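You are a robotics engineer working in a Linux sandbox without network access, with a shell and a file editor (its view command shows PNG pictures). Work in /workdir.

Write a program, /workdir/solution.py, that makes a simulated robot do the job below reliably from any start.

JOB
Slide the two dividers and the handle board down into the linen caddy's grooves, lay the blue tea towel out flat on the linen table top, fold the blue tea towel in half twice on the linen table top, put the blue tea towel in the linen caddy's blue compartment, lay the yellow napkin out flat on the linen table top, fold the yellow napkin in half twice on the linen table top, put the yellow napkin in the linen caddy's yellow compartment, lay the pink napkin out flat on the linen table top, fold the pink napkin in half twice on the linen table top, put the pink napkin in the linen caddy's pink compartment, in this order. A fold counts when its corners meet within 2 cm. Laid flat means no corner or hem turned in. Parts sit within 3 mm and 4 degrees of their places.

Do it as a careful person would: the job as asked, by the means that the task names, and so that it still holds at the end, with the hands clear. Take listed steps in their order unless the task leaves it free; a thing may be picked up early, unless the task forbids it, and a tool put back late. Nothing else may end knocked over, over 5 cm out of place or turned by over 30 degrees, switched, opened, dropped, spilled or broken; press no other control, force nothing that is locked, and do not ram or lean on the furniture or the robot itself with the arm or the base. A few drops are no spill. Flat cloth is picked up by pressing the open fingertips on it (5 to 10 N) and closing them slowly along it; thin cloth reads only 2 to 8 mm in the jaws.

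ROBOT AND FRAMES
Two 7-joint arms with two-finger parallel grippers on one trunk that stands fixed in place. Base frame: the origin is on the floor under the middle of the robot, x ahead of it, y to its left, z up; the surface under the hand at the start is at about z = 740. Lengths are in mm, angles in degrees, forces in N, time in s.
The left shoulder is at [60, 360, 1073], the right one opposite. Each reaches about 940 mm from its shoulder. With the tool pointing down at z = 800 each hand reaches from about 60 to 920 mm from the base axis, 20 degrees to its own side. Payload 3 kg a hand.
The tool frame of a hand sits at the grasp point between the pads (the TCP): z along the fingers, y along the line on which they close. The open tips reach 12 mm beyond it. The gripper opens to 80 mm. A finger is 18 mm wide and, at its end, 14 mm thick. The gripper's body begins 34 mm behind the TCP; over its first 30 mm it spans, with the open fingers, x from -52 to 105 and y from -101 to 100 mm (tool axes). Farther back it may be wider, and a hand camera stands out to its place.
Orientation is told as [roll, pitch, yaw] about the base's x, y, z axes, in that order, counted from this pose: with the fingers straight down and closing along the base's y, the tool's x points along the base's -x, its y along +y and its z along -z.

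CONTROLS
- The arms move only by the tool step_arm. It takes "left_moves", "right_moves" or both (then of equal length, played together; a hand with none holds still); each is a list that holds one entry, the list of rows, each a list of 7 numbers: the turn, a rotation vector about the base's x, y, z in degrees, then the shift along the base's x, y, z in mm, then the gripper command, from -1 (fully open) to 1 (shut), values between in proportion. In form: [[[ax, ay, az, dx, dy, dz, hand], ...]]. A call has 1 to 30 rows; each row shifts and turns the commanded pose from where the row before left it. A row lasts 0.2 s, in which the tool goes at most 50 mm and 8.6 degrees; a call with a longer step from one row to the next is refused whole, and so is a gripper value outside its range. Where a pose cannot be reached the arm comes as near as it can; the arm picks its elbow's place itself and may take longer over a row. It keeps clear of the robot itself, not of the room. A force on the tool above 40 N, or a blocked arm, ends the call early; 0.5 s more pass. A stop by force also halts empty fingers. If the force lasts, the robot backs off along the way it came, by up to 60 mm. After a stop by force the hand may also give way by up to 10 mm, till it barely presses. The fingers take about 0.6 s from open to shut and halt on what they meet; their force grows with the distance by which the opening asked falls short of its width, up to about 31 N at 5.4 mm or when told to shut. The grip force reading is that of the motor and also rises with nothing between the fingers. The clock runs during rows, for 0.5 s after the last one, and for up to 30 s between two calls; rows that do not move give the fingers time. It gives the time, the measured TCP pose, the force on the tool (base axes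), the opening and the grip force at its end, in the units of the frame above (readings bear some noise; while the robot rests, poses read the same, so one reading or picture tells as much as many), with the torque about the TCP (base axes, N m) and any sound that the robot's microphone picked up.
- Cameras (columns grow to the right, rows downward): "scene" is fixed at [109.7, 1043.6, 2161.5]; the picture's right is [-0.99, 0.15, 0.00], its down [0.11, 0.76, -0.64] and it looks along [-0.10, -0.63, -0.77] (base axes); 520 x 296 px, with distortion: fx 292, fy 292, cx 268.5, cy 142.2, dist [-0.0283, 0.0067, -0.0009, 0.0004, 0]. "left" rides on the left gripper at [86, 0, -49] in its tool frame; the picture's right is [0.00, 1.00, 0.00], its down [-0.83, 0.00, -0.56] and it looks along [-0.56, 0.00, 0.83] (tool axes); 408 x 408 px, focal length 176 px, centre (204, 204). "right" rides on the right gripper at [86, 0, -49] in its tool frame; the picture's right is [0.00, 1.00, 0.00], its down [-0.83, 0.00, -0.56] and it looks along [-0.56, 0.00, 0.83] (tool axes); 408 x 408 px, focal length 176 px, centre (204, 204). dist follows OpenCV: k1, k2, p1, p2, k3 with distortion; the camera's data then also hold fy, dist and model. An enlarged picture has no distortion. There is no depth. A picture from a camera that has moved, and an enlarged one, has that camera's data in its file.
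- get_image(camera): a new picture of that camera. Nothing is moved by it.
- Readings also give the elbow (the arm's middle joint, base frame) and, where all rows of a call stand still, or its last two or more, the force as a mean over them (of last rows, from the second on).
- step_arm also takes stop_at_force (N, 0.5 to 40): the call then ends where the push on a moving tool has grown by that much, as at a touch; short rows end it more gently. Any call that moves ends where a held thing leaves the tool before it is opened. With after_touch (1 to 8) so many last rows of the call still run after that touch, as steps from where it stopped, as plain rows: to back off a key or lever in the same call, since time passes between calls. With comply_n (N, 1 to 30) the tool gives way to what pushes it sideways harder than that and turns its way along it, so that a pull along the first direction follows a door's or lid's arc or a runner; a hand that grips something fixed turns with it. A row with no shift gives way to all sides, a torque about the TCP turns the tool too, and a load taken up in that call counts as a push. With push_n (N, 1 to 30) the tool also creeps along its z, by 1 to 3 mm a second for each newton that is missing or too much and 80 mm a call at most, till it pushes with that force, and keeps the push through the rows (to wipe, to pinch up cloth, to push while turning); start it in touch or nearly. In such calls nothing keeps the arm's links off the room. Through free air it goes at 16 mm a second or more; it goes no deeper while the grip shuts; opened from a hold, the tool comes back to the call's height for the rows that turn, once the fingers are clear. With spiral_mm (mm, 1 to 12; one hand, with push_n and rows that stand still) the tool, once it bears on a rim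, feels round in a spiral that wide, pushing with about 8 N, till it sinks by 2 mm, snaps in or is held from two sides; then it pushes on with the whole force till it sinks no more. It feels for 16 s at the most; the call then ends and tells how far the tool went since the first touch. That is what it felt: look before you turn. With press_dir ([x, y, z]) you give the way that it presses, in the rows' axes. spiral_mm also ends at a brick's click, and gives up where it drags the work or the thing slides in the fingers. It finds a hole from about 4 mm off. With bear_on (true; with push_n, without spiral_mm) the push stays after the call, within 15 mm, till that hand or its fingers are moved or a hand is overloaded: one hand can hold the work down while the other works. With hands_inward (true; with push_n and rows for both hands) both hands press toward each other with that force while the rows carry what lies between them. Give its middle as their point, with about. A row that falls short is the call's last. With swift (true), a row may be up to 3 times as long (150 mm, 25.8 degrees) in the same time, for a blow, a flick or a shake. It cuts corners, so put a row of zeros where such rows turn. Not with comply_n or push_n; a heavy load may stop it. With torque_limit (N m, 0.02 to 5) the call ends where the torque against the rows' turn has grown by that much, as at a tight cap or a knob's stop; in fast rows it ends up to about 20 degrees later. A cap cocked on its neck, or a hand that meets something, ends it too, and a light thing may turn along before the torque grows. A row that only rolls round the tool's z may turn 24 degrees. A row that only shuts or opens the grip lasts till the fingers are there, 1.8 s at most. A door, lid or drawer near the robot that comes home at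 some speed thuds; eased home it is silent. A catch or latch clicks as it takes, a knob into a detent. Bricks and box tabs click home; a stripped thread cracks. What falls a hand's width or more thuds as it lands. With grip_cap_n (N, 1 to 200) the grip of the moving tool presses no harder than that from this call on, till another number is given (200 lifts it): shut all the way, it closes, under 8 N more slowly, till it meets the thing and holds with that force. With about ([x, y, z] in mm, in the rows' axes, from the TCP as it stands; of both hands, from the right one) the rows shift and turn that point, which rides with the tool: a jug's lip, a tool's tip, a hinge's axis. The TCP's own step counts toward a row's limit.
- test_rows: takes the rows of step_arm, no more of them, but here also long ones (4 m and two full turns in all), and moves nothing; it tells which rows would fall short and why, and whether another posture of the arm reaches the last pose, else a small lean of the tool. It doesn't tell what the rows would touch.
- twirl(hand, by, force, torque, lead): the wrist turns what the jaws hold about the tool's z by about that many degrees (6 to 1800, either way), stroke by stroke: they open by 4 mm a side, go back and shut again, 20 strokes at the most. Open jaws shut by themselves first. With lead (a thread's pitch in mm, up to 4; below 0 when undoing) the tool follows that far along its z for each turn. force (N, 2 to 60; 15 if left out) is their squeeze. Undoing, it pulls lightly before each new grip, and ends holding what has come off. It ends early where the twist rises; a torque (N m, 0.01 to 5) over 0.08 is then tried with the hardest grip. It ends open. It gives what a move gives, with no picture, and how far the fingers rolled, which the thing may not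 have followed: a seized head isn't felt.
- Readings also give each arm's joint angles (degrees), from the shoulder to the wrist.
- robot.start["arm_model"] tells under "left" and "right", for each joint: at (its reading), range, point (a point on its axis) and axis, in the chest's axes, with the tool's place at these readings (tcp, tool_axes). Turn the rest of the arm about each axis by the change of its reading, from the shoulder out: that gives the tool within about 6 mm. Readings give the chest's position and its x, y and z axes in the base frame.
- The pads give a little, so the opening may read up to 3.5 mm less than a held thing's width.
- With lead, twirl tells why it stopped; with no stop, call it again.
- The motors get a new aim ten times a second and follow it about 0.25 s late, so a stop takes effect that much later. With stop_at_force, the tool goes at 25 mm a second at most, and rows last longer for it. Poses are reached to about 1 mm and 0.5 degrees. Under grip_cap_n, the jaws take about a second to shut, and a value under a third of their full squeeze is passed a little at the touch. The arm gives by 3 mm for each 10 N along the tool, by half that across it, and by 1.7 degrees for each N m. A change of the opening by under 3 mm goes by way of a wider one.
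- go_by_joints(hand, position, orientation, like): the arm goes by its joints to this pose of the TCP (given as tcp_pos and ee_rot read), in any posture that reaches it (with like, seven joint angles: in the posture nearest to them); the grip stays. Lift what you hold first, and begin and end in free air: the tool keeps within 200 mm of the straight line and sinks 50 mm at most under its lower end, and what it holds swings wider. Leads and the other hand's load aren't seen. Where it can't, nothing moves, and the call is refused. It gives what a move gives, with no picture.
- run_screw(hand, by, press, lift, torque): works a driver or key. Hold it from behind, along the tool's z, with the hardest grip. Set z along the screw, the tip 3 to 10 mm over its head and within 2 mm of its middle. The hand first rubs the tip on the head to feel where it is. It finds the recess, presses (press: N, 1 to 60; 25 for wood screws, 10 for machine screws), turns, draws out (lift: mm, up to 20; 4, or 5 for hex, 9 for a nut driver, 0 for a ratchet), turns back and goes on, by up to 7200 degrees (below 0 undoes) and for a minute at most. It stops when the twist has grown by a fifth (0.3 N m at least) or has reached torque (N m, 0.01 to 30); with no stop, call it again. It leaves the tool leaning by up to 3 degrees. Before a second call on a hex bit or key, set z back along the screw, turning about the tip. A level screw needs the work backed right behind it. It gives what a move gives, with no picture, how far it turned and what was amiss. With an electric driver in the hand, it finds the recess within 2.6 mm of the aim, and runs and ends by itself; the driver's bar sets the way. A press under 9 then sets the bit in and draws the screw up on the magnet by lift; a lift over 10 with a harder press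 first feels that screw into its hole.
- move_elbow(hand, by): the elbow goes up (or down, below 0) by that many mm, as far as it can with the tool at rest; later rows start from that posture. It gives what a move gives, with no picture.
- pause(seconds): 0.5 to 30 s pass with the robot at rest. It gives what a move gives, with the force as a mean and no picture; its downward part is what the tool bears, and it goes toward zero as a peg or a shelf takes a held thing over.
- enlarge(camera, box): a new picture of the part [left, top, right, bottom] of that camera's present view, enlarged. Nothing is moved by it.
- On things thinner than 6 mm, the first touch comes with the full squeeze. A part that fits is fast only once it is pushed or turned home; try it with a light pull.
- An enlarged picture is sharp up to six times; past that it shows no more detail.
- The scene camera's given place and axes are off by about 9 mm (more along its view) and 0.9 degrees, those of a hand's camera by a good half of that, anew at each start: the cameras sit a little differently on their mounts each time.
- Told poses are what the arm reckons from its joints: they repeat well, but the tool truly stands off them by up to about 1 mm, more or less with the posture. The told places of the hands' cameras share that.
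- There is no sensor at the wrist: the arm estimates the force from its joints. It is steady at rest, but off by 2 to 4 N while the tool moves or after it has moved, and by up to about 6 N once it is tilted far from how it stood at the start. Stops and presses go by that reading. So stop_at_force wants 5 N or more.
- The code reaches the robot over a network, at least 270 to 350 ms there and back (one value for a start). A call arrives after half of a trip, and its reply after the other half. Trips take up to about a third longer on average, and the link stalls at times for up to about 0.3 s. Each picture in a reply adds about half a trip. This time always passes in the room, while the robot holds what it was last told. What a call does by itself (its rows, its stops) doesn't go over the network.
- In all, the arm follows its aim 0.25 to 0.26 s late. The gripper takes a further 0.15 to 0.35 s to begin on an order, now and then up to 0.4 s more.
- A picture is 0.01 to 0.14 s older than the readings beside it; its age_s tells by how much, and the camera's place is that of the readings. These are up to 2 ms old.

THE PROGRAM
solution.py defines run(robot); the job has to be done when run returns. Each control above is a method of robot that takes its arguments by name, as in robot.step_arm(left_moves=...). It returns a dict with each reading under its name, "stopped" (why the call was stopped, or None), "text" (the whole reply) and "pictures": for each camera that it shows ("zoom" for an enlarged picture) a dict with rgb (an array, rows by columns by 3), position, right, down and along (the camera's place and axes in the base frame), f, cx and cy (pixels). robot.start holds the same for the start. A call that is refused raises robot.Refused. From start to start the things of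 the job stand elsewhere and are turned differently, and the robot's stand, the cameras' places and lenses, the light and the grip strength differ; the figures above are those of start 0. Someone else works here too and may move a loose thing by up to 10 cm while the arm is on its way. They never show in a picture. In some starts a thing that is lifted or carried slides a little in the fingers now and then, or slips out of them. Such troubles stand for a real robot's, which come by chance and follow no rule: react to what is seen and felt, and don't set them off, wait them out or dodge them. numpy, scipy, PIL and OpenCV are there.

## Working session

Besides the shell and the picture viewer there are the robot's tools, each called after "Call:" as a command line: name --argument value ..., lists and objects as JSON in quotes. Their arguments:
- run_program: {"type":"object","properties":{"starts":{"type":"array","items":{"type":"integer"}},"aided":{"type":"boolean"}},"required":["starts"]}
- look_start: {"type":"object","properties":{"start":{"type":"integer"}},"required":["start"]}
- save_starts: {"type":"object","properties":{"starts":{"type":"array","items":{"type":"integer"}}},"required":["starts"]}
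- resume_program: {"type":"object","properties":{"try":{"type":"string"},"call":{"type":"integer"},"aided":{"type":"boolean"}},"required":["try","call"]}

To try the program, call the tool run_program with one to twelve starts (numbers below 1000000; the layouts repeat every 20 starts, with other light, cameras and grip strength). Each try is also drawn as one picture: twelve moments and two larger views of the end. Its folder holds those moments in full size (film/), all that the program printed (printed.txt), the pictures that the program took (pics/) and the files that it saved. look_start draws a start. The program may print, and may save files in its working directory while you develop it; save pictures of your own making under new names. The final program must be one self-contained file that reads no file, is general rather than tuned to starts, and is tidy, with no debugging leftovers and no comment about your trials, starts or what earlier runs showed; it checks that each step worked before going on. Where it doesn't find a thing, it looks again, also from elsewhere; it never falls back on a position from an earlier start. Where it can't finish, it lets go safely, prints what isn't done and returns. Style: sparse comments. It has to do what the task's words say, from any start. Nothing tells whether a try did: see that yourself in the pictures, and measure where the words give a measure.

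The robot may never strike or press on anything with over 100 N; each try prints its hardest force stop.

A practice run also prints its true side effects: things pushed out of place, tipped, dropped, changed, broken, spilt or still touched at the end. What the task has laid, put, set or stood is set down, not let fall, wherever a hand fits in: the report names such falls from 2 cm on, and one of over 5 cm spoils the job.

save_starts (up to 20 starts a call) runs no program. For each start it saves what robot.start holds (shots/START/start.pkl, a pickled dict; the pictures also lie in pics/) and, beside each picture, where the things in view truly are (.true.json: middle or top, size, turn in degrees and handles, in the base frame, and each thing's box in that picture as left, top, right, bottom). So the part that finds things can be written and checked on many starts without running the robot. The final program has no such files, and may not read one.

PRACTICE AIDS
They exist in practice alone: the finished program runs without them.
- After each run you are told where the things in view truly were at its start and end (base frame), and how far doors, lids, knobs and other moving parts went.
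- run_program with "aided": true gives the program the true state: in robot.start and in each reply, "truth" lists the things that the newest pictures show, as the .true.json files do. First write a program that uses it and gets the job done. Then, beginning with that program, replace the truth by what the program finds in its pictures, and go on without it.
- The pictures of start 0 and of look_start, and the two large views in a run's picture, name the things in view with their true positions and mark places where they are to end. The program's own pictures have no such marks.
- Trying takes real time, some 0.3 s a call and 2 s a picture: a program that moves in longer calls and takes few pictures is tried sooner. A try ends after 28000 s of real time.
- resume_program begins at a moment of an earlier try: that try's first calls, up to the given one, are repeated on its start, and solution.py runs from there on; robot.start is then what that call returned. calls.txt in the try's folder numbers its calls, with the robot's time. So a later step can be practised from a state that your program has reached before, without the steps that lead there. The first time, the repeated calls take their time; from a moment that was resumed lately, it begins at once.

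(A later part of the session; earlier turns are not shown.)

Call:
run_program --starts '[260,261,262,264,265,268,270,273,275,269,271,278]' --aided true

```text
start 260: the program ran to its end; ended at 174 s after 80 calls; force stops 0; side effects: none; picture: runs/070_start260/film.png
truly, at the start (base frame, mm): caddy handle board middle [809.0, -18.0, 780.0], turned -91.0 degrees; white divider middle [733.0, -17.0, 765.0], turned -91.0 degrees; white divider middle [771.0, -17.0, 765.0], turned -91.0 degrees; blue tea towel middle [599.0, 7.0, 757.0], its own corners [[565.0, 61.0, 741.0], [482.0, -31.0, 741.0], [678.0, -35.0, 741.0], [622.0, 133.0, 741.0]], 40% lying open; linen table top top [724.0, -11.0, 740.0], turned -90.0 degrees; linen caddy's blue compartment top [676.0, -395.0, 748.0], turned -90.0 degrees; yellow napkin middle [493.0, 292.0, 757.0], its own corners [[410.0, 374.0, 744.0], [403.0, 260.0, 741.0], [506.0, 206.0, 741.0], [608.0, 329.0, 744.0]], 34% lying open; linen caddy's yellow compartment top [510.0, -395.0, 748.0], turned -90.0 degrees; pink napkin middle [718.0, 392.0, 756.0], its own corners [[726.0, 502.0, 741.0], [744.0, 440.0, 741.0], [769.0, 369.0, 751.0], [646.0, 418.0, 741.0]], 29% lying open; linen caddy's pink compartment top [842.0, -395.0, 748.0], turned -90.0 degrees; slotted holder middle [771.0, -17.0, 748.0], turned -91.0 degrees; linen caddy middle [676.0, -395.0, 779.0], turned -90.0 degrees; caddy leaflet middle [970.0, 59.0, 873.0], turned -90.0 degrees
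truly, at the end (base frame, mm): caddy handle board middle [808.0, -18.0, 780.0], turned -91.0 degrees; white divider middle [593.0, -392.0, 768.0], turned -90.0 degrees; white divider middle [770.0, -17.0, 765.0], turned -91.0 degrees; blue tea towel middle [599.0, 6.0, 755.0], its own corners [[565.0, 61.0, 741.0], [482.0, -31.0, 741.0], [679.0, -36.0, 741.0], [623.0, 133.0, 741.0]], 39% lying open; linen table top top [724.0, -11.0, 740.0], turned -90.0 degrees; linen caddy's blue compartment top [676.0, -392.0, 748.0], turned -90.0 degrees; yellow napkin middle [493.0, 292.0, 757.0], its own corners [[410.0, 374.0, 744.0], [403.0, 260.0, 741.0], [506.0, 206.0, 741.0], [608.0, 329.0, 744.0]], 34% lying open; linen caddy's yellow compartment top [510.0, -391.0, 748.0], turned -90.0 degrees; linen caddy's pink compartment top [842.0, -393.0, 748.0], turned -90.0 degrees; linen caddy middle [676.0, -392.0, 779.0], turned -90.0 degrees

start 261: the program ran to its end; ended at 319 s after 160 calls; force stops 0; side effects: ln divider0 on the floor; picture: runs/070_start261/film.png
truly, at the start (base frame, mm): caddy handle board middle [721.0, -40.0, 780.0], turned -77.0 degrees; white divider middle [646.0, -56.0, 765.0], turned -77.0 degrees; white divider middle [684.0, -48.0, 765.0], turned -77.0 degrees; blue tea towel middle [499.0, 57.0, 756.0], its own corners [[465.0, 111.0, 741.0], [382.0, 19.0, 741.0], [577.0, 15.0, 741.0], [522.0, 183.0, 741.0]], 40% lying open; linen table top top [624.0, 39.0, 740.0], turned -90.0 degrees; linen caddy's blue compartment top [576.0, -345.0, 748.0], turned -90.0 degrees; yellow napkin middle [414.0, 425.0, 755.0], its own corners [[342.0, 514.0, 741.0], [320.0, 363.0, 741.0], [446.0, 358.0, 744.0], [522.0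, 471.0, 743.0]], 36% lying open; linen caddy's yellow compartment top [410.0, -345.0, 748.0], turned -90.0 degrees; pink napkin middle [687.0, 336.0, 755.0], its own corners [[675.0, 449.0, 741.0], [702.0, 384.0, 741.0], [739.0, 240.0, 741.0], [637.0, 363.0, 741.0]], 31% lying open; linen caddy's pink compartment top [742.0, -345.0, 748.0], turned -90.0 degrees; slotted holder middle [684.0, -48.0, 748.0], turned -77.0 degrees; linen caddy middle [576.0, -345.0, 779.0], turned -90.0 degrees; caddy leaflet middle [868.0, 100.0, 873.0], turned -90.0 degrees
truly, at the end (base frame, mm):

start 262: the program ran to its end; ended at 341 s after 174 calls; force stops 0; side effects: none; picture: runs/070_start262/film.png
truly, at the start (base frame, mm): caddy handle board middle [761.0, -163.0, 780.0], turned -87.0 degrees; white divider middle [685.0, -167.0, 765.0], turned -87.0 degrees; white divider middle [723.0, -165.0, 765.0], turned -87.0 degrees; blue tea towel middle [550.0, -43.0, 756.0], its own corners [[515.0, 11.0, 741.0], [432.0, -81.0, 741.0], [628.0, -85.0, 741.0], [572.0, 83.0, 741.0]], 40% lying open; linen table top top [674.0, -61.0, 740.0], turned -90.0 degrees; linen caddy's blue compartment top [626.0, -445.0, 748.0], turned -90.0 degrees; yellow napkin middle [472.0, 366.0, 758.0], its own corners [[394.0, 448.0, 756.0], [367.0, 343.0, 741.0], [467.0, 282.0, 742.0], [596.0, 399.0, 744.0]], 34% lying open; linen caddy's yellow compartment top [460.0, -445.0, 748.0], turned -90.0 degrees; pink napkin middle [706.0, 339.0, 756.0], its own corners [[730.0, 448.0, 741.0], [712.0, 367.0, 742.0], [751.0, 246.0, 742.0], [647.0, 366.0, 741.0]], 29% lying open; linen caddy's pink compartment top [792.0, -445.0, 748.0], turned -90.0 degrees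; linen caddy middle [626.0, -445.0, 779.0], turned -90.0 degrees; slotted holder middle [723.0, -165.0, 748.0], turned -87.0 degrees
truly, at the end (base frame, mm): caddy handle board middle [768.0, -162.0, 780.0], turned -86.0 degrees; white divider middle [499.0, -160.0, 745.0], turned -93.0 degrees; white divider middle [544.0, -444.0, 768.0], turned -90.0 degrees; blue tea towel middle [510.0, -35.0, 754.0], its own corners [[498.0, 13.0, 741.0], [386.0, -49.0, 741.0], [576.0, -118.0, 741.0], [574.0, 94.0, 741.0]], 40% lying open; linen table top top [674.0, -61.0, 740.0], turned -90.0 degrees; linen caddy's blue compartment top [627.0, -444.0, 748.0], turned -90.0 degrees; yellow napkin middle [472.0, 366.0, 758.0], its own corners [[394.0, 448.0, 756.0], [367.0, 343.0, 741.0], [467.0, 282.0, 742.0], [596.0, 399.0, 744.0]], 34% lying open; linen caddy's yellow compartment top [461.0, -443.0, 748.0], turned -90.0 degrees; pink napkin middle [706.0, 339.0, 756.0], its own corners [[730.0, 448.0, 741.0], [712.0, 367.0, 742.0], [751.0, 246.0, 742.0], [647.0, 366.0, 741.0]], 29% lying open; linen caddy's pink compartment top [793.0, -444.0, 748.0], turned -90.0 degrees; linen caddy middle [627.0, -444.0, 779.0], turned -90.0 degrees; slotted holder middle [725.0, -165.0, 748.0], turned -86.0 degrees

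start 264: the program ran to its end; ended at 259 s after 124 calls; force stops 0; side effects: ln divider0 on the floor; ln divider1 on the floor; picture: runs/070_start264/film.png
truly, at the start (base frame, mm): caddy handle board middle [771.0, -183.0, 780.0], turned -86.0 degrees; white divider middle [695.0, -188.0, 765.0], turned -86.0 degrees; white divider middle [733.0, -186.0, 765.0], turned -86.0 degrees; blue tea towel middle [550.0, -93.0, 756.0], its own corners [[515.0, -39.0, 741.0], [432.0, -131.0, 741.0], [628.0, -135.0, 741.0], [572.0, 33.0, 741.0]], 41% lying open; linen table top top [674.0, -111.0, 740.0], turned -90.0 degrees; linen caddy's blue compartment top [626.0, -495.0, 748.0], turned -90.0 degrees; yellow napkin middle [477.0, 221.0, 757.0], its own corners [[418.0, 308.0, 741.0], [379.0, 180.0, 741.0], [504.0, 148.0, 741.0], [598.0, 246.0, 741.0]], 31% lying open; linen caddy's yellow compartment top [460.0, -495.0, 748.0], turned -90.0 degrees; pink napkin middle [741.0, 259.0, 757.0], its own corners [[762.0, 385.0, 769.0], [744.0, 314.0, 741.0], [786.0, 149.0, 741.0], [654.0, 245.0, 741.0]], 32% lying open; linen caddy's pink compartment top [792.0, -495.0, 748.0], turned -90.0 degrees; slotted holder middle [733.0, -186.0, 748.0], turned -86.0 degrees; linen caddy middle [626.0, -495.0, 779.0], turned -90.0 degrees
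truly, at the end (base frame, mm): caddy handle board middle [832.0, -180.0, 770.0], turned -90.0 degrees; white divider middle [372.0, -795.0, 3.0], turned -89.0 degrees; white divider middle [492.0, -787.0, 3.0], turned -65.0 degrees; blue tea towel middle [550.0, -93.0, 756.0], its own corners [[515.0, -39.0, 741.0], [432.0, -131.0, 741.0], [629.0, -135.0, 741.0], [572.0, 33.0, 741.0]], 41% lying open; linen table top top [674.0, -111.0, 740.0], turned -90.0 degrees; linen caddy's blue compartment top [626.0, -495.0, 748.0], turned -90.0 degrees; yellow napkin middle [477.0, 221.0, 757.0], its own corners [[418.0, 308.0, 741.0], [379.0, 180.0, 741.0], [504.0, 148.0, 741.0], [598.0, 246.0, 741.0]], 31% lying open; linen caddy's yellow compartment top [460.0, -495.0, 748.0], turned -90.0 degrees; pink napkin middle [741.0, 259.0, 757.0], its own corners [[762.0, 385.0, 769.0], [744.0, 314.0, 741.0], [786.0, 149.0, 741.0], [654.0, 245.0, 741.0]], 32% lying open; linen caddy's pink compartment top [792.0, -495.0, 748.0], turned -90.0 degrees; linen caddy middle [626.0, -495.0, 779.0], turned -90.0 degrees

start 265: the program ran to its end; ended at 226 s after 104 calls; force stops 0; side effects: ln divider0 on the floor; ln divider1 on the floor; picture: runs/070_start265/film.png
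truly, at the start (base frame, mm): caddy handle board middle [824.0, -4.0, 780.0], turned -82.0 degrees; white divider middle [749.0, -14.0, 765.0], turned -82.0 degrees; white divider middle [786.0, -9.0, 765.0], turned -82.0 degrees; blue tea towel middle [600.0, 107.0, 756.0], its own corners [[565.0, 161.0, 741.0], [482.0, 69.0, 741.0], [678.0, 65.0, 741.0], [622.0, 233.0, 741.0]], 41% lying open; linen table top top [724.0, 89.0, 740.0], turned -90.0 degrees; linen caddy's blue compartment top [676.0, -295.0, 748.0], turned -90.0 degrees; yellow napkin middle [511.0, 472.0, 757.0], its own corners [[441.0, 556.0, 744.0], [425.0, 431.0, 741.0], [553.0, 402.0, 741.0], [628.0, 495.0, 741.0]], 29% lying open; linen caddy's yellow compartment top [510.0, -295.0, 748.0], turned -90.0 degrees; pink napkin middle [764.0, 453.0, 756.0], its own corners [[762.0, 580.0, 741.0], [782.0, 491.0, 741.0], [805.0, 321.0, 741.0], [705.0, 458.0, 744.0]], 39% lying open; linen caddy's pink compartment top [842.0, -295.0, 748.0], turned -90.0 degrees; slotted holder middle [786.0, -9.0, 748.0], turned -82.0 degrees; linen caddy middle [676.0, -295.0, 779.0], turned -90.0 degrees
truly, at the end (base frame, mm): caddy handle board middle [426.0, -294.0, 783.0], turned -90.0 degrees; white divider middle [379.0, -604.0, 3.0], turned -90.0 degrees; white divider middle [551.0, -597.0, 3.0], turned -90.0 degrees; blue tea towel middle [600.0, 107.0, 756.0], its own corners [[565.0, 161.0, 741.0], [482.0, 69.0, 741.0], [678.0, 65.0, 741.0], [622.0, 233.0, 741.0]], 41% lying open; linen table top top [724.0, 89.0, 740.0], turned -90.0 degrees; linen caddy's blue compartment top [676.0, -295.0, 748.0], turned -90.0 degrees; yellow napkin middle [511.0, 472.0, 757.0], its own corners [[441.0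, 556.0, 744.0], [425.0, 431.0, 741.0], [553.0, 402.0, 741.0], [628.0, 495.0, 741.0]], 29% lying open; linen caddy's yellow compartment top [510.0, -295.0, 748.0], turned -90.0 degrees; pink napkin middle [764.0, 453.0, 756.0], its own corners [[762.0, 580.0, 741.0], [782.0, 491.0, 741.0], [805.0, 321.0, 741.0], [705.0, 458.0, 744.0]], 39% lying open; linen caddy's pink compartment top [842.0, -295.0, 748.0], turned -90.0 degrees; linen caddy middle [676.0, -295.0, 779.0], turned -90.0 degrees

start 268: the program ran to its end; ended at 542 s after 243 calls; force stops 0; side effects: ln divider0 on the floor; ln divider1 on the floor; picture: runs/070_start268/film.png
truly, at the start (base frame, mm): caddy handle board middle [787.0, -100.0, 780.0], turned -89.0 degrees; white divider middle [711.0, -101.0, 765.0], turned -89.0 degrees; white divider middle [749.0, -100.0, 765.0], turned -89.0 degrees; blue tea towel middle [550.0, 7.0, 756.0], its own corners [[515.0, 61.0, 741.0], [432.0, -31.0, 741.0], [628.0, -35.0, 741.0], [572.0, 133.0, 741.0]], 41% lying open; linen table top top [674.0, -11.0, 740.0], turned -90.0 degrees; linen caddy's blue compartment top [626.0, -395.0, 748.0], turned -90.0 degrees; yellow napkin middle [453.0, 332.0, 758.0], its own corners [[382.0, 415.0, 743.0], [359.0, 297.0, 741.0], [455.0, 259.0, 744.0], [570.0, 369.0, 745.0]], 34% lying open; linen caddy's yellow compartment top [460.0, -395.0, 748.0], turned -90.0 degrees; pink napkin middle [717.0, 392.0, 757.0], its own corners [[744.0, 501.0, 749.0], [724.0, 430.0, 741.0], [716.0, 244.0, 741.0], [649.0, 431.0, 741.0]], 36% lying open; linen caddy's pink compartment top [792.0, -395.0, 748.0], turned -90.0 degrees; linen caddy middle [626.0, -395.0, 779.0], turned -90.0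 degrees; slotted holder middle [749.0, -100.0, 748.0], turned -89.0 degrees; caddy leaflet middle [923.0, 51.0, 873.0], turned -90.0 degrees
truly, at the end (base frame, mm): caddy handle board middle [477.0, -149.0, 775.0], turned 0.0 degrees; white divider middle [362.0, -718.0, 3.0], turned -90.0 degrees; blue tea towel middle [550.0, 7.0, 756.0], its own corners [[515.0, 61.0, 741.0], [432.0, -31.0, 741.0], [628.0, -35.0, 741.0], [572.0, 133.0, 741.0]], 41% lying open; linen table top top [674.0, -11.0, 740.0], turned -90.0 degrees; linen caddy's blue compartment top [626.0, -396.0, 748.0], turned -90.0 degrees; yellow napkin middle [453.0, 332.0, 758.0], its own corners [[382.0, 415.0, 743.0], [359.0, 297.0, 741.0], [455.0, 259.0, 744.0], [570.0, 369.0, 745.0]], 34% lying open; linen caddy's yellow compartment top [460.0, -396.0, 748.0], turned -90.0 degrees; pink napkin middle [717.0, 392.0, 757.0], its own corners [[744.0, 501.0, 749.0], [724.0, 430.0, 741.0], [716.0, 244.0, 741.0], [649.0, 431.0, 741.0]], 36% lying open; linen caddy's pink compartment top [792.0, -395.0, 748.0], turned -90.0 degrees; linen caddy middle [626.0, -396.0, 779.0], turned -90.0 degrees

start 270: the program ran to its end; ended at 222 s after 105 calls; force stops 0; side effects: ln divider0 on the floor; ln divider1 on the floor; picture: runs/070_start270/film.png
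truly, at the start (base frame, mm): caddy handle board middle [865.0, -122.0, 780.0], turned -88.0 degrees; white divider middle [789.0, -124.0, 765.0], turned -88.0 degrees; white divider middle [827.0, -123.0, 765.0], turned -88.0 degrees; blue tea towel middle [650.0, 7.0, 756.0], its own corners [[615.0, 61.0, 741.0], [532.0, -31.0, 741.0], [728.0, -35.0, 741.0], [672.0, 133.0, 741.0]], 41% lying open; linen table top top [774.0, -11.0, 740.0], turned -90.0 degrees; linen caddy's blue compartment top [726.0, -395.0, 748.0], turned -90.0 degrees; yellow napkin middle [543.0, 402.0, 755.0], its own corners [[449.0, 478.0, 742.0], [440.0, 372.0, 741.0], [555.0, 316.0, 741.0], [667.0, 415.0, 746.0]], 36% lying open; linen caddy's yellow compartment top [560.0, -395.0, 748.0], turned -90.0 degrees; pink napkin middle [783.0, 343.0, 756.0], its own corners [[772.0, 457.0, 742.0], [792.0, 372.0, 741.0], [817.0, 223.0, 741.0], [707.0, 372.0, 741.0]], 36% lying open; linen caddy's pink compartment top [892.0, -395.0, 748.0], turned -90.0 degrees; linen caddy middle [726.0, -395.0, 779.0], turned -90.0 degrees
truly, at the end (base frame, mm): caddy handle board middle [477.0, -395.0, 783.0], turned 90.0 degrees; white divider middle [373.0, -695.0, 3.0], turned -90.0 degrees; white divider middle [434.0, -701.0, 3.0], turned -82.0 degrees; blue tea towel middle [650.0, 7.0, 756.0], its own corners [[615.0, 61.0, 741.0], [532.0, -31.0, 741.0], [728.0, -35.0, 741.0], [672.0, 133.0, 741.0]], 41% lying open; linen table top top [774.0, -11.0, 740.0], turned -90.0 degrees; linen caddy's blue compartment top [726.0, -395.0, 748.0], turned -90.0 degrees; yellow napkin middle [543.0, 402.0, 755.0], its own corners [[449.0, 478.0, 742.0], [440.0, 372.0, 741.0], [555.0, 316.0, 741.0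], [667.0, 415.0, 746.0]], 36% lying open; linen caddy's yellow compartment top [560.0, -395.0, 748.0], turned -90.0 degrees; pink napkin middle [783.0, 343.0, 756.0], its own corners [[772.0, 457.0, 742.0], [792.0, 372.0, 741.0], [817.0, 223.0, 741.0], [707.0, 372.0, 741.0]], 36% lying open; linen caddy's pink compartment top [892.0, -395.0, 748.0], turned -90.0 degrees; linen caddy middle [726.0, -395.0, 779.0], turned -90.0 degrees

start 273: the program ran to its end; ended at 309 s after 165 calls; force stops 0; side effects: ln divider0 on the floor; ln divider1 on the floor; picture: runs/070_start273/film.png
truly, at the start (base frame, mm): caddy handle board middle [785.0, 75.0, 780.0], turned -89.0 degrees; white divider middle [709.0, 74.0, 765.0], turned -89.0 degrees; white divider middle [747.0, 74.0, 765.0], turned -89.0 degrees; blue tea towel middle [550.0, 157.0, 756.0], its own corners [[515.0, 211.0, 741.0], [432.0, 119.0, 741.0], [628.0, 115.0, 741.0], [572.0, 283.0, 741.0]], 41% lying open; linen table top top [674.0, 139.0, 740.0], turned -90.0 degrees; linen caddy's blue compartment top [626.0, -245.0, 748.0], turned -90.0 degrees; yellow napkin middle [474.0, 441.0, 760.0], its own corners [[391.0, 515.0, 744.0], [397.0, 393.0, 741.0], [482.0, 357.0, 741.0], [597.0, 485.0, 743.0]], 33% lying open; linen caddy's yellow compartment top [460.0, -245.0, 748.0], turned -90.0 degrees; pink napkin middle [726.0, 469.0, 753.0], its own corners [[732.0, 581.0, 741.0], [745.0, 519.0, 741.0], [721.0, 311.0, 741.0], [661.0, 522.0, 741.0]], 43% lying open; linen caddy's pink compartment top [792.0, -245.0, 748.0], turned -90.0 degrees; linen caddy middle [626.0, -245.0, 779.0], turned -90.0 degrees; slotted holder middle [747.0, 74.0, 748.0], turned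 -89.0 degrees
truly, at the end (base frame, mm): caddy handle board middle [826.0, 71.0, 762.0], turned -91.0 degrees; white divider middle [350.0, -557.0, 3.0], turned -89.0 degrees; white divider middle [396.0, -545.0, 20.0], turned -91.0 degrees; blue tea towel middle [550.0, 157.0, 756.0], its own corners [[515.0, 211.0, 741.0], [432.0, 119.0, 741.0], [628.0, 115.0, 741.0], [572.0, 283.0, 741.0]], 41% lying open; linen table top top [674.0, 139.0, 740.0], turned -90.0 degrees; linen caddy's blue compartment top [626.0, -245.0, 748.0], turned -90.0 degrees; yellow napkin middle [474.0, 441.0, 760.0], its own corners [[391.0, 515.0, 744.0], [397.0, 393.0, 741.0], [482.0, 357.0, 741.0], [597.0, 485.0, 743.0]], 33% lying open; linen caddy's yellow compartment top [460.0, -245.0, 748.0], turned -90.0 degrees; pink napkin middle [726.0, 469.0, 753.0], its own corners [[732.0, 581.0, 741.0], [745.0, 519.0, 741.0], [721.0, 311.0, 741.0], [661.0, 522.0, 741.0]], 43% lying open; linen caddy's pink compartment top [792.0, -245.0, 748.0], turned -90.0 degrees; linen caddy middle [626.0, -245.0, 779.0], turned -90.0 degrees

start 275: the program ran to its end; ended at 315 s after 211 calls; force stops 0; side effects: ln divider0 on the floor; ln divider1 on the floor; picture: runs/070_start275/film.png
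truly, at the start (base frame, mm): caddy handle board middle [720.0, -61.0, 780.0], turned -102.0 degrees; white divider middle [645.0, -46.0, 765.0], turned -102.0 degrees; white divider middle [683.0, -53.0, 765.0], turned -102.0 degrees; blue tea towel middle [500.0, 7.0, 756.0], its own corners [[465.0, 61.0, 741.0], [382.0, -31.0, 741.0], [578.0, -35.0, 741.0], [522.0, 133.0, 741.0]], 41% lying open; linen table top top [624.0, -11.0, 740.0], turned -90.0 degrees; linen caddy's blue compartment top [576.0, -395.0, 748.0], turned -90.0 degrees; yellow napkin middle [412.0, 362.0, 758.0], its own corners [[324.0, 442.0, 748.0], [313.0, 318.0, 741.0], [448.0, 287.0, 743.0], [525.0, 413.0, 742.0]], 33% lying open; linen caddy's yellow compartment top [410.0, -395.0, 748.0], turned -90.0 degrees; pink napkin middle [631.0, 362.0, 754.0], its own corners [[635.0, 485.0, 741.0], [650.0, 412.0, 741.0], [630.0, 211.0, 744.0], [554.0, 392.0, 741.0]], 41% lying open; linen caddy's pink compartment top [742.0, -395.0, 748.0], turned -90.0 degrees; linen caddy middle [576.0, -395.0, 779.0], turned -90.0 degrees; slotted holder middle [683.0, -53.0, 748.0], turned -102.0 degrees; caddy leaflet middle [868.0, 50.0, 873.0], turned -90.0 degrees
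truly, at the end (base frame, mm): caddy handle board middle [766.0, -61.0, 776.0], turned -90.0 degrees; white divider middle [375.0, -696.0, 3.0], turned -81.0 degrees; white divider middle [437.0, -717.0, 6.0], turned -63.0 degrees; blue tea towel middle [500.0, 7.0, 756.0], its own corners [[465.0, 61.0, 741.0], [382.0, -31.0, 741.0], [578.0, -35.0, 741.0], [522.0, 133.0, 741.0]], 41% lying open; linen table top top [624.0, -11.0, 740.0], turned -90.0 degrees; linen caddy's blue compartment top [576.0, -395.0, 748.0], turned -90.0 degrees; yellow napkin middle [412.0, 362.0, 758.0], its own corners [[324.0, 442.0, 748.0], [313.0, 318.0, 741.0], [448.0, 287.0, 743.0], [525.0, 413.0, 742.0]], 33% lying open; linen caddy's yellow compartment top [410.0, -395.0, 748.0], turned -90.0 degrees; pink napkin middle [631.0, 362.0, 754.0], its own corners [[635.0, 485.0, 741.0], [650.0, 412.0, 741.0], [630.0, 211.0, 744.0], [554.0, 392.0, 741.0]], 41% lying open; linen caddy's pink compartment top [742.0, -395.0, 748.0], turned -90.0 degrees; linen caddy middle [576.0, -395.0, 779.0], turned -90.0 degrees

start 269: the program ran to its end; ended at 335 s after 177 calls; force stops 0; side effects: ln divider0 on the floor; picture: runs/070_start269/film.png
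truly, at the start (base frame, mm): caddy handle board middle [671.0, 31.0, 780.0], turned -88.0 degrees; white divider middle [595.0, 29.0, 765.0], turned -88.0 degrees; white divider middle [633.0, 30.0, 765.0], turned -88.0 degrees; blue tea towel middle [450.0, 156.0, 756.0], its own corners [[415.0, 211.0, 741.0], [332.0, 119.0, 741.0], [528.0, 114.0, 741.0], [472.0, 283.0, 741.0]], 41% lying open; linen table top top [574.0, 139.0, 740.0], turned -90.0 degrees; linen caddy's blue compartment top [526.0, -245.0, 748.0], turned -90.0 degrees; yellow napkin middle [358.0, 530.0, 757.0], its own corners [[260.0, 586.0, 741.0], [297.0, 460.0, 741.0], [402.0, 467.0, 741.0], [465.0, 592.0, 746.0]], 32% lying open; pink napkin middle [623.0, 498.0, 756.0], its own corners [[675.0, 605.0, 753.0], [643.0, 554.0, 741.0], [635.0, 372.0, 741.0], [568.0, 532.0, 741.0]], 29% lying open; linen caddy's pink compartment top [692.0, -245.0, 748.0], turned -90.0 degrees; slotted holder middle [633.0, 30.0, 748.0], turned -88.0 degrees; caddy leaflet middle [818.0, 200.0, 873.0], turned -90.0 degrees; linen caddy middle [526.0, -245.0, 779.0], turned -90.0 degrees
truly, at the end (base frame, mm): caddy handle board middle [691.0, 28.0, 780.0], turned -91.0 degrees; white divider middle [370.0, -559.0, 3.0], turned -89.0 degrees; white divider middle [401.0, 51.0, 743.0], turned 5.0 degrees; blue tea towel middle [462.0, 152.0, 755.0], its own corners [[415.0, 211.0, 741.0], [348.0, 79.0, 752.0], [561.0, 129.0, 741.0], [472.0, 283.0, 741.0]], 41% lying open; linen table top top [574.0, 139.0, 740.0], turned -90.0 degrees; linen caddy's blue compartment top [526.0, -245.0, 748.0], turned -90.0 degrees; yellow napkin middle [358.0, 530.0, 757.0], its own corners [[260.0, 586.0, 741.0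], [297.0, 460.0, 741.0], [402.0, 467.0, 741.0], [465.0, 592.0, 746.0]], 32% lying open; linen caddy's yellow compartment top [360.0, -245.0, 748.0], turned -90.0 degrees; pink napkin middle [623.0, 498.0, 756.0], its own corners [[675.0, 605.0, 753.0], [643.0, 554.0, 741.0], [635.0, 372.0, 741.0], [568.0, 532.0, 741.0]], 29% lying open; linen caddy's pink compartment top [692.0, -245.0, 748.0], turned -90.0 degrees; linen caddy middle [526.0, -245.0, 779.0], turned -90.0 degrees

start 271: the program ran to its end; ended at 276 s after 128 calls; force stops 0; side effects: ln divider0 on the floor; picture: runs/070_start271/film.png
truly, at the start (base frame, mm): caddy handle board middle [824.0, -168.0, 780.0], turned -83.0 degrees; white divider middle [748.0, -177.0, 765.0], turned -83.0 degrees; white divider middle [786.0, -172.0, 765.0], turned -83.0 degrees; blue tea towel middle [600.0, -44.0, 756.0], its own corners [[565.0, 11.0, 741.0], [482.0, -81.0, 741.0], [678.0, -86.0, 741.0], [622.0, 83.0, 741.0]], 41% lying open; linen table top top [724.0, -61.0, 740.0], turned -90.0 degrees; linen caddy's blue compartment top [676.0, -445.0, 748.0], turned -90.0 degrees; yellow napkin middle [511.0, 347.0, 758.0], its own corners [[436.0, 432.0, 747.0], [405.0, 340.0, 741.0], [504.0, 261.0, 741.0], [631.0, 394.0, 745.0]], 38% lying open; linen caddy's yellow compartment top [510.0, -445.0, 748.0], turned -90.0 degrees; pink napkin middle [791.0, 322.0, 755.0], its own corners [[774.0, 420.0, 741.0], [798.0, 353.0, 741.0], [842.0, 283.0, 746.0], [744.0, 318.0, 741.0]], 27% lying open; linen caddy's pink compartment top [842.0, -445.0, 748.0], turned -90.0 degrees; linen caddy middle [676.0, -445.0, 779.0], turned -90.0 degrees
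truly, at the end (base frame, mm): caddy handle board middle [825.0, -170.0, 780.0], turned -86.0 degrees; white divider middle [395.0, -762.0, 20.0], turned -90.0 degrees; white divider middle [758.0, -444.0, 768.0], turned -90.0 degrees; blue tea towel middle [600.0, -43.0, 755.0], its own corners [[565.0, 11.0, 741.0], [482.0, -81.0, 741.0], [678.0, -86.0, 741.0], [622.0, 83.0, 741.0]], 41% lying open; linen table top top [724.0, -61.0, 740.0], turned -90.0 degrees; linen caddy's blue compartment top [676.0, -444.0, 748.0], turned -90.0 degrees; yellow napkin middle [511.0, 347.0, 758.0], its own corners [[436.0, 432.0, 747.0], [405.0, 340.0, 741.0], [504.0, 261.0, 741.0], [631.0, 394.0, 745.0]], 38% lying open; linen caddy's yellow compartment top [510.0, -444.0, 748.0], turned -90.0 degrees; pink napkin middle [791.0, 322.0, 755.0], its own corners [[774.0, 420.0, 741.0], [798.0, 353.0, 741.0], [842.0, 283.0, 746.0], [744.0, 318.0, 741.0]], 27% lying open; linen caddy's pink compartment top [842.0, -443.0, 748.0], turned -90.0 degrees; linen caddy middle [676.0, -444.0, 779.0], turned -90.0 degrees; slotted holder middle [787.0, -172.0, 748.0], turned -86.0 degrees

start 278: the program ran to its end; ended at 410 s after 183 calls; force stops 0; side effects: none; picture: runs/070_start278/film.png
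truly, at the start (base frame, mm): caddy handle board middle [768.0, 90.0, 780.0], turned -94.0 degrees; white divider middle [693.0, 95.0, 765.0], turned -94.0 degrees; white divider middle [730.0, 92.0, 765.0], turned -94.0 degrees; blue tea towel middle [550.0, 156.0, 756.0], its own corners [[515.0, 211.0, 741.0], [432.0, 119.0, 741.0], [628.0, 114.0, 741.0], [572.0, 283.0, 741.0]], 41% lying open; linen table top top [674.0, 139.0, 740.0], turned -90.0 degrees; linen caddy's blue compartment top [626.0, -245.0, 748.0], turned -90.0 degrees; yellow napkin middle [460.0, 501.0, 756.0], its own corners [[370.0, 579.0, 745.0], [357.0, 465.0, 741.0], [484.0, 418.0, 750.0], [582.0, 534.0, 747.0]], 34% lying open; linen caddy's yellow compartment top [460.0, -245.0, 748.0], turned -90.0 degrees; pink napkin middle [710.0, 506.0, 756.0], its own corners [[682.0, 604.0, 749.0], [719.0, 546.0, 741.0], [745.0, 449.0, 741.0], [673.0, 540.0, 741.0]], 27% lying open; linen caddy's pink compartment top [792.0, -245.0, 748.0], turned -90.0 degrees; linen caddy middle [626.0, -245.0, 779.0], turned -90.0 degrees; slotted holder middle [730.0, 92.0, 748.0], turned -94.0 degrees; caddy leaflet middle [918.0, 200.0, 873.0], turned -90.0 degrees
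truly, at the end (base frame, mm):
```

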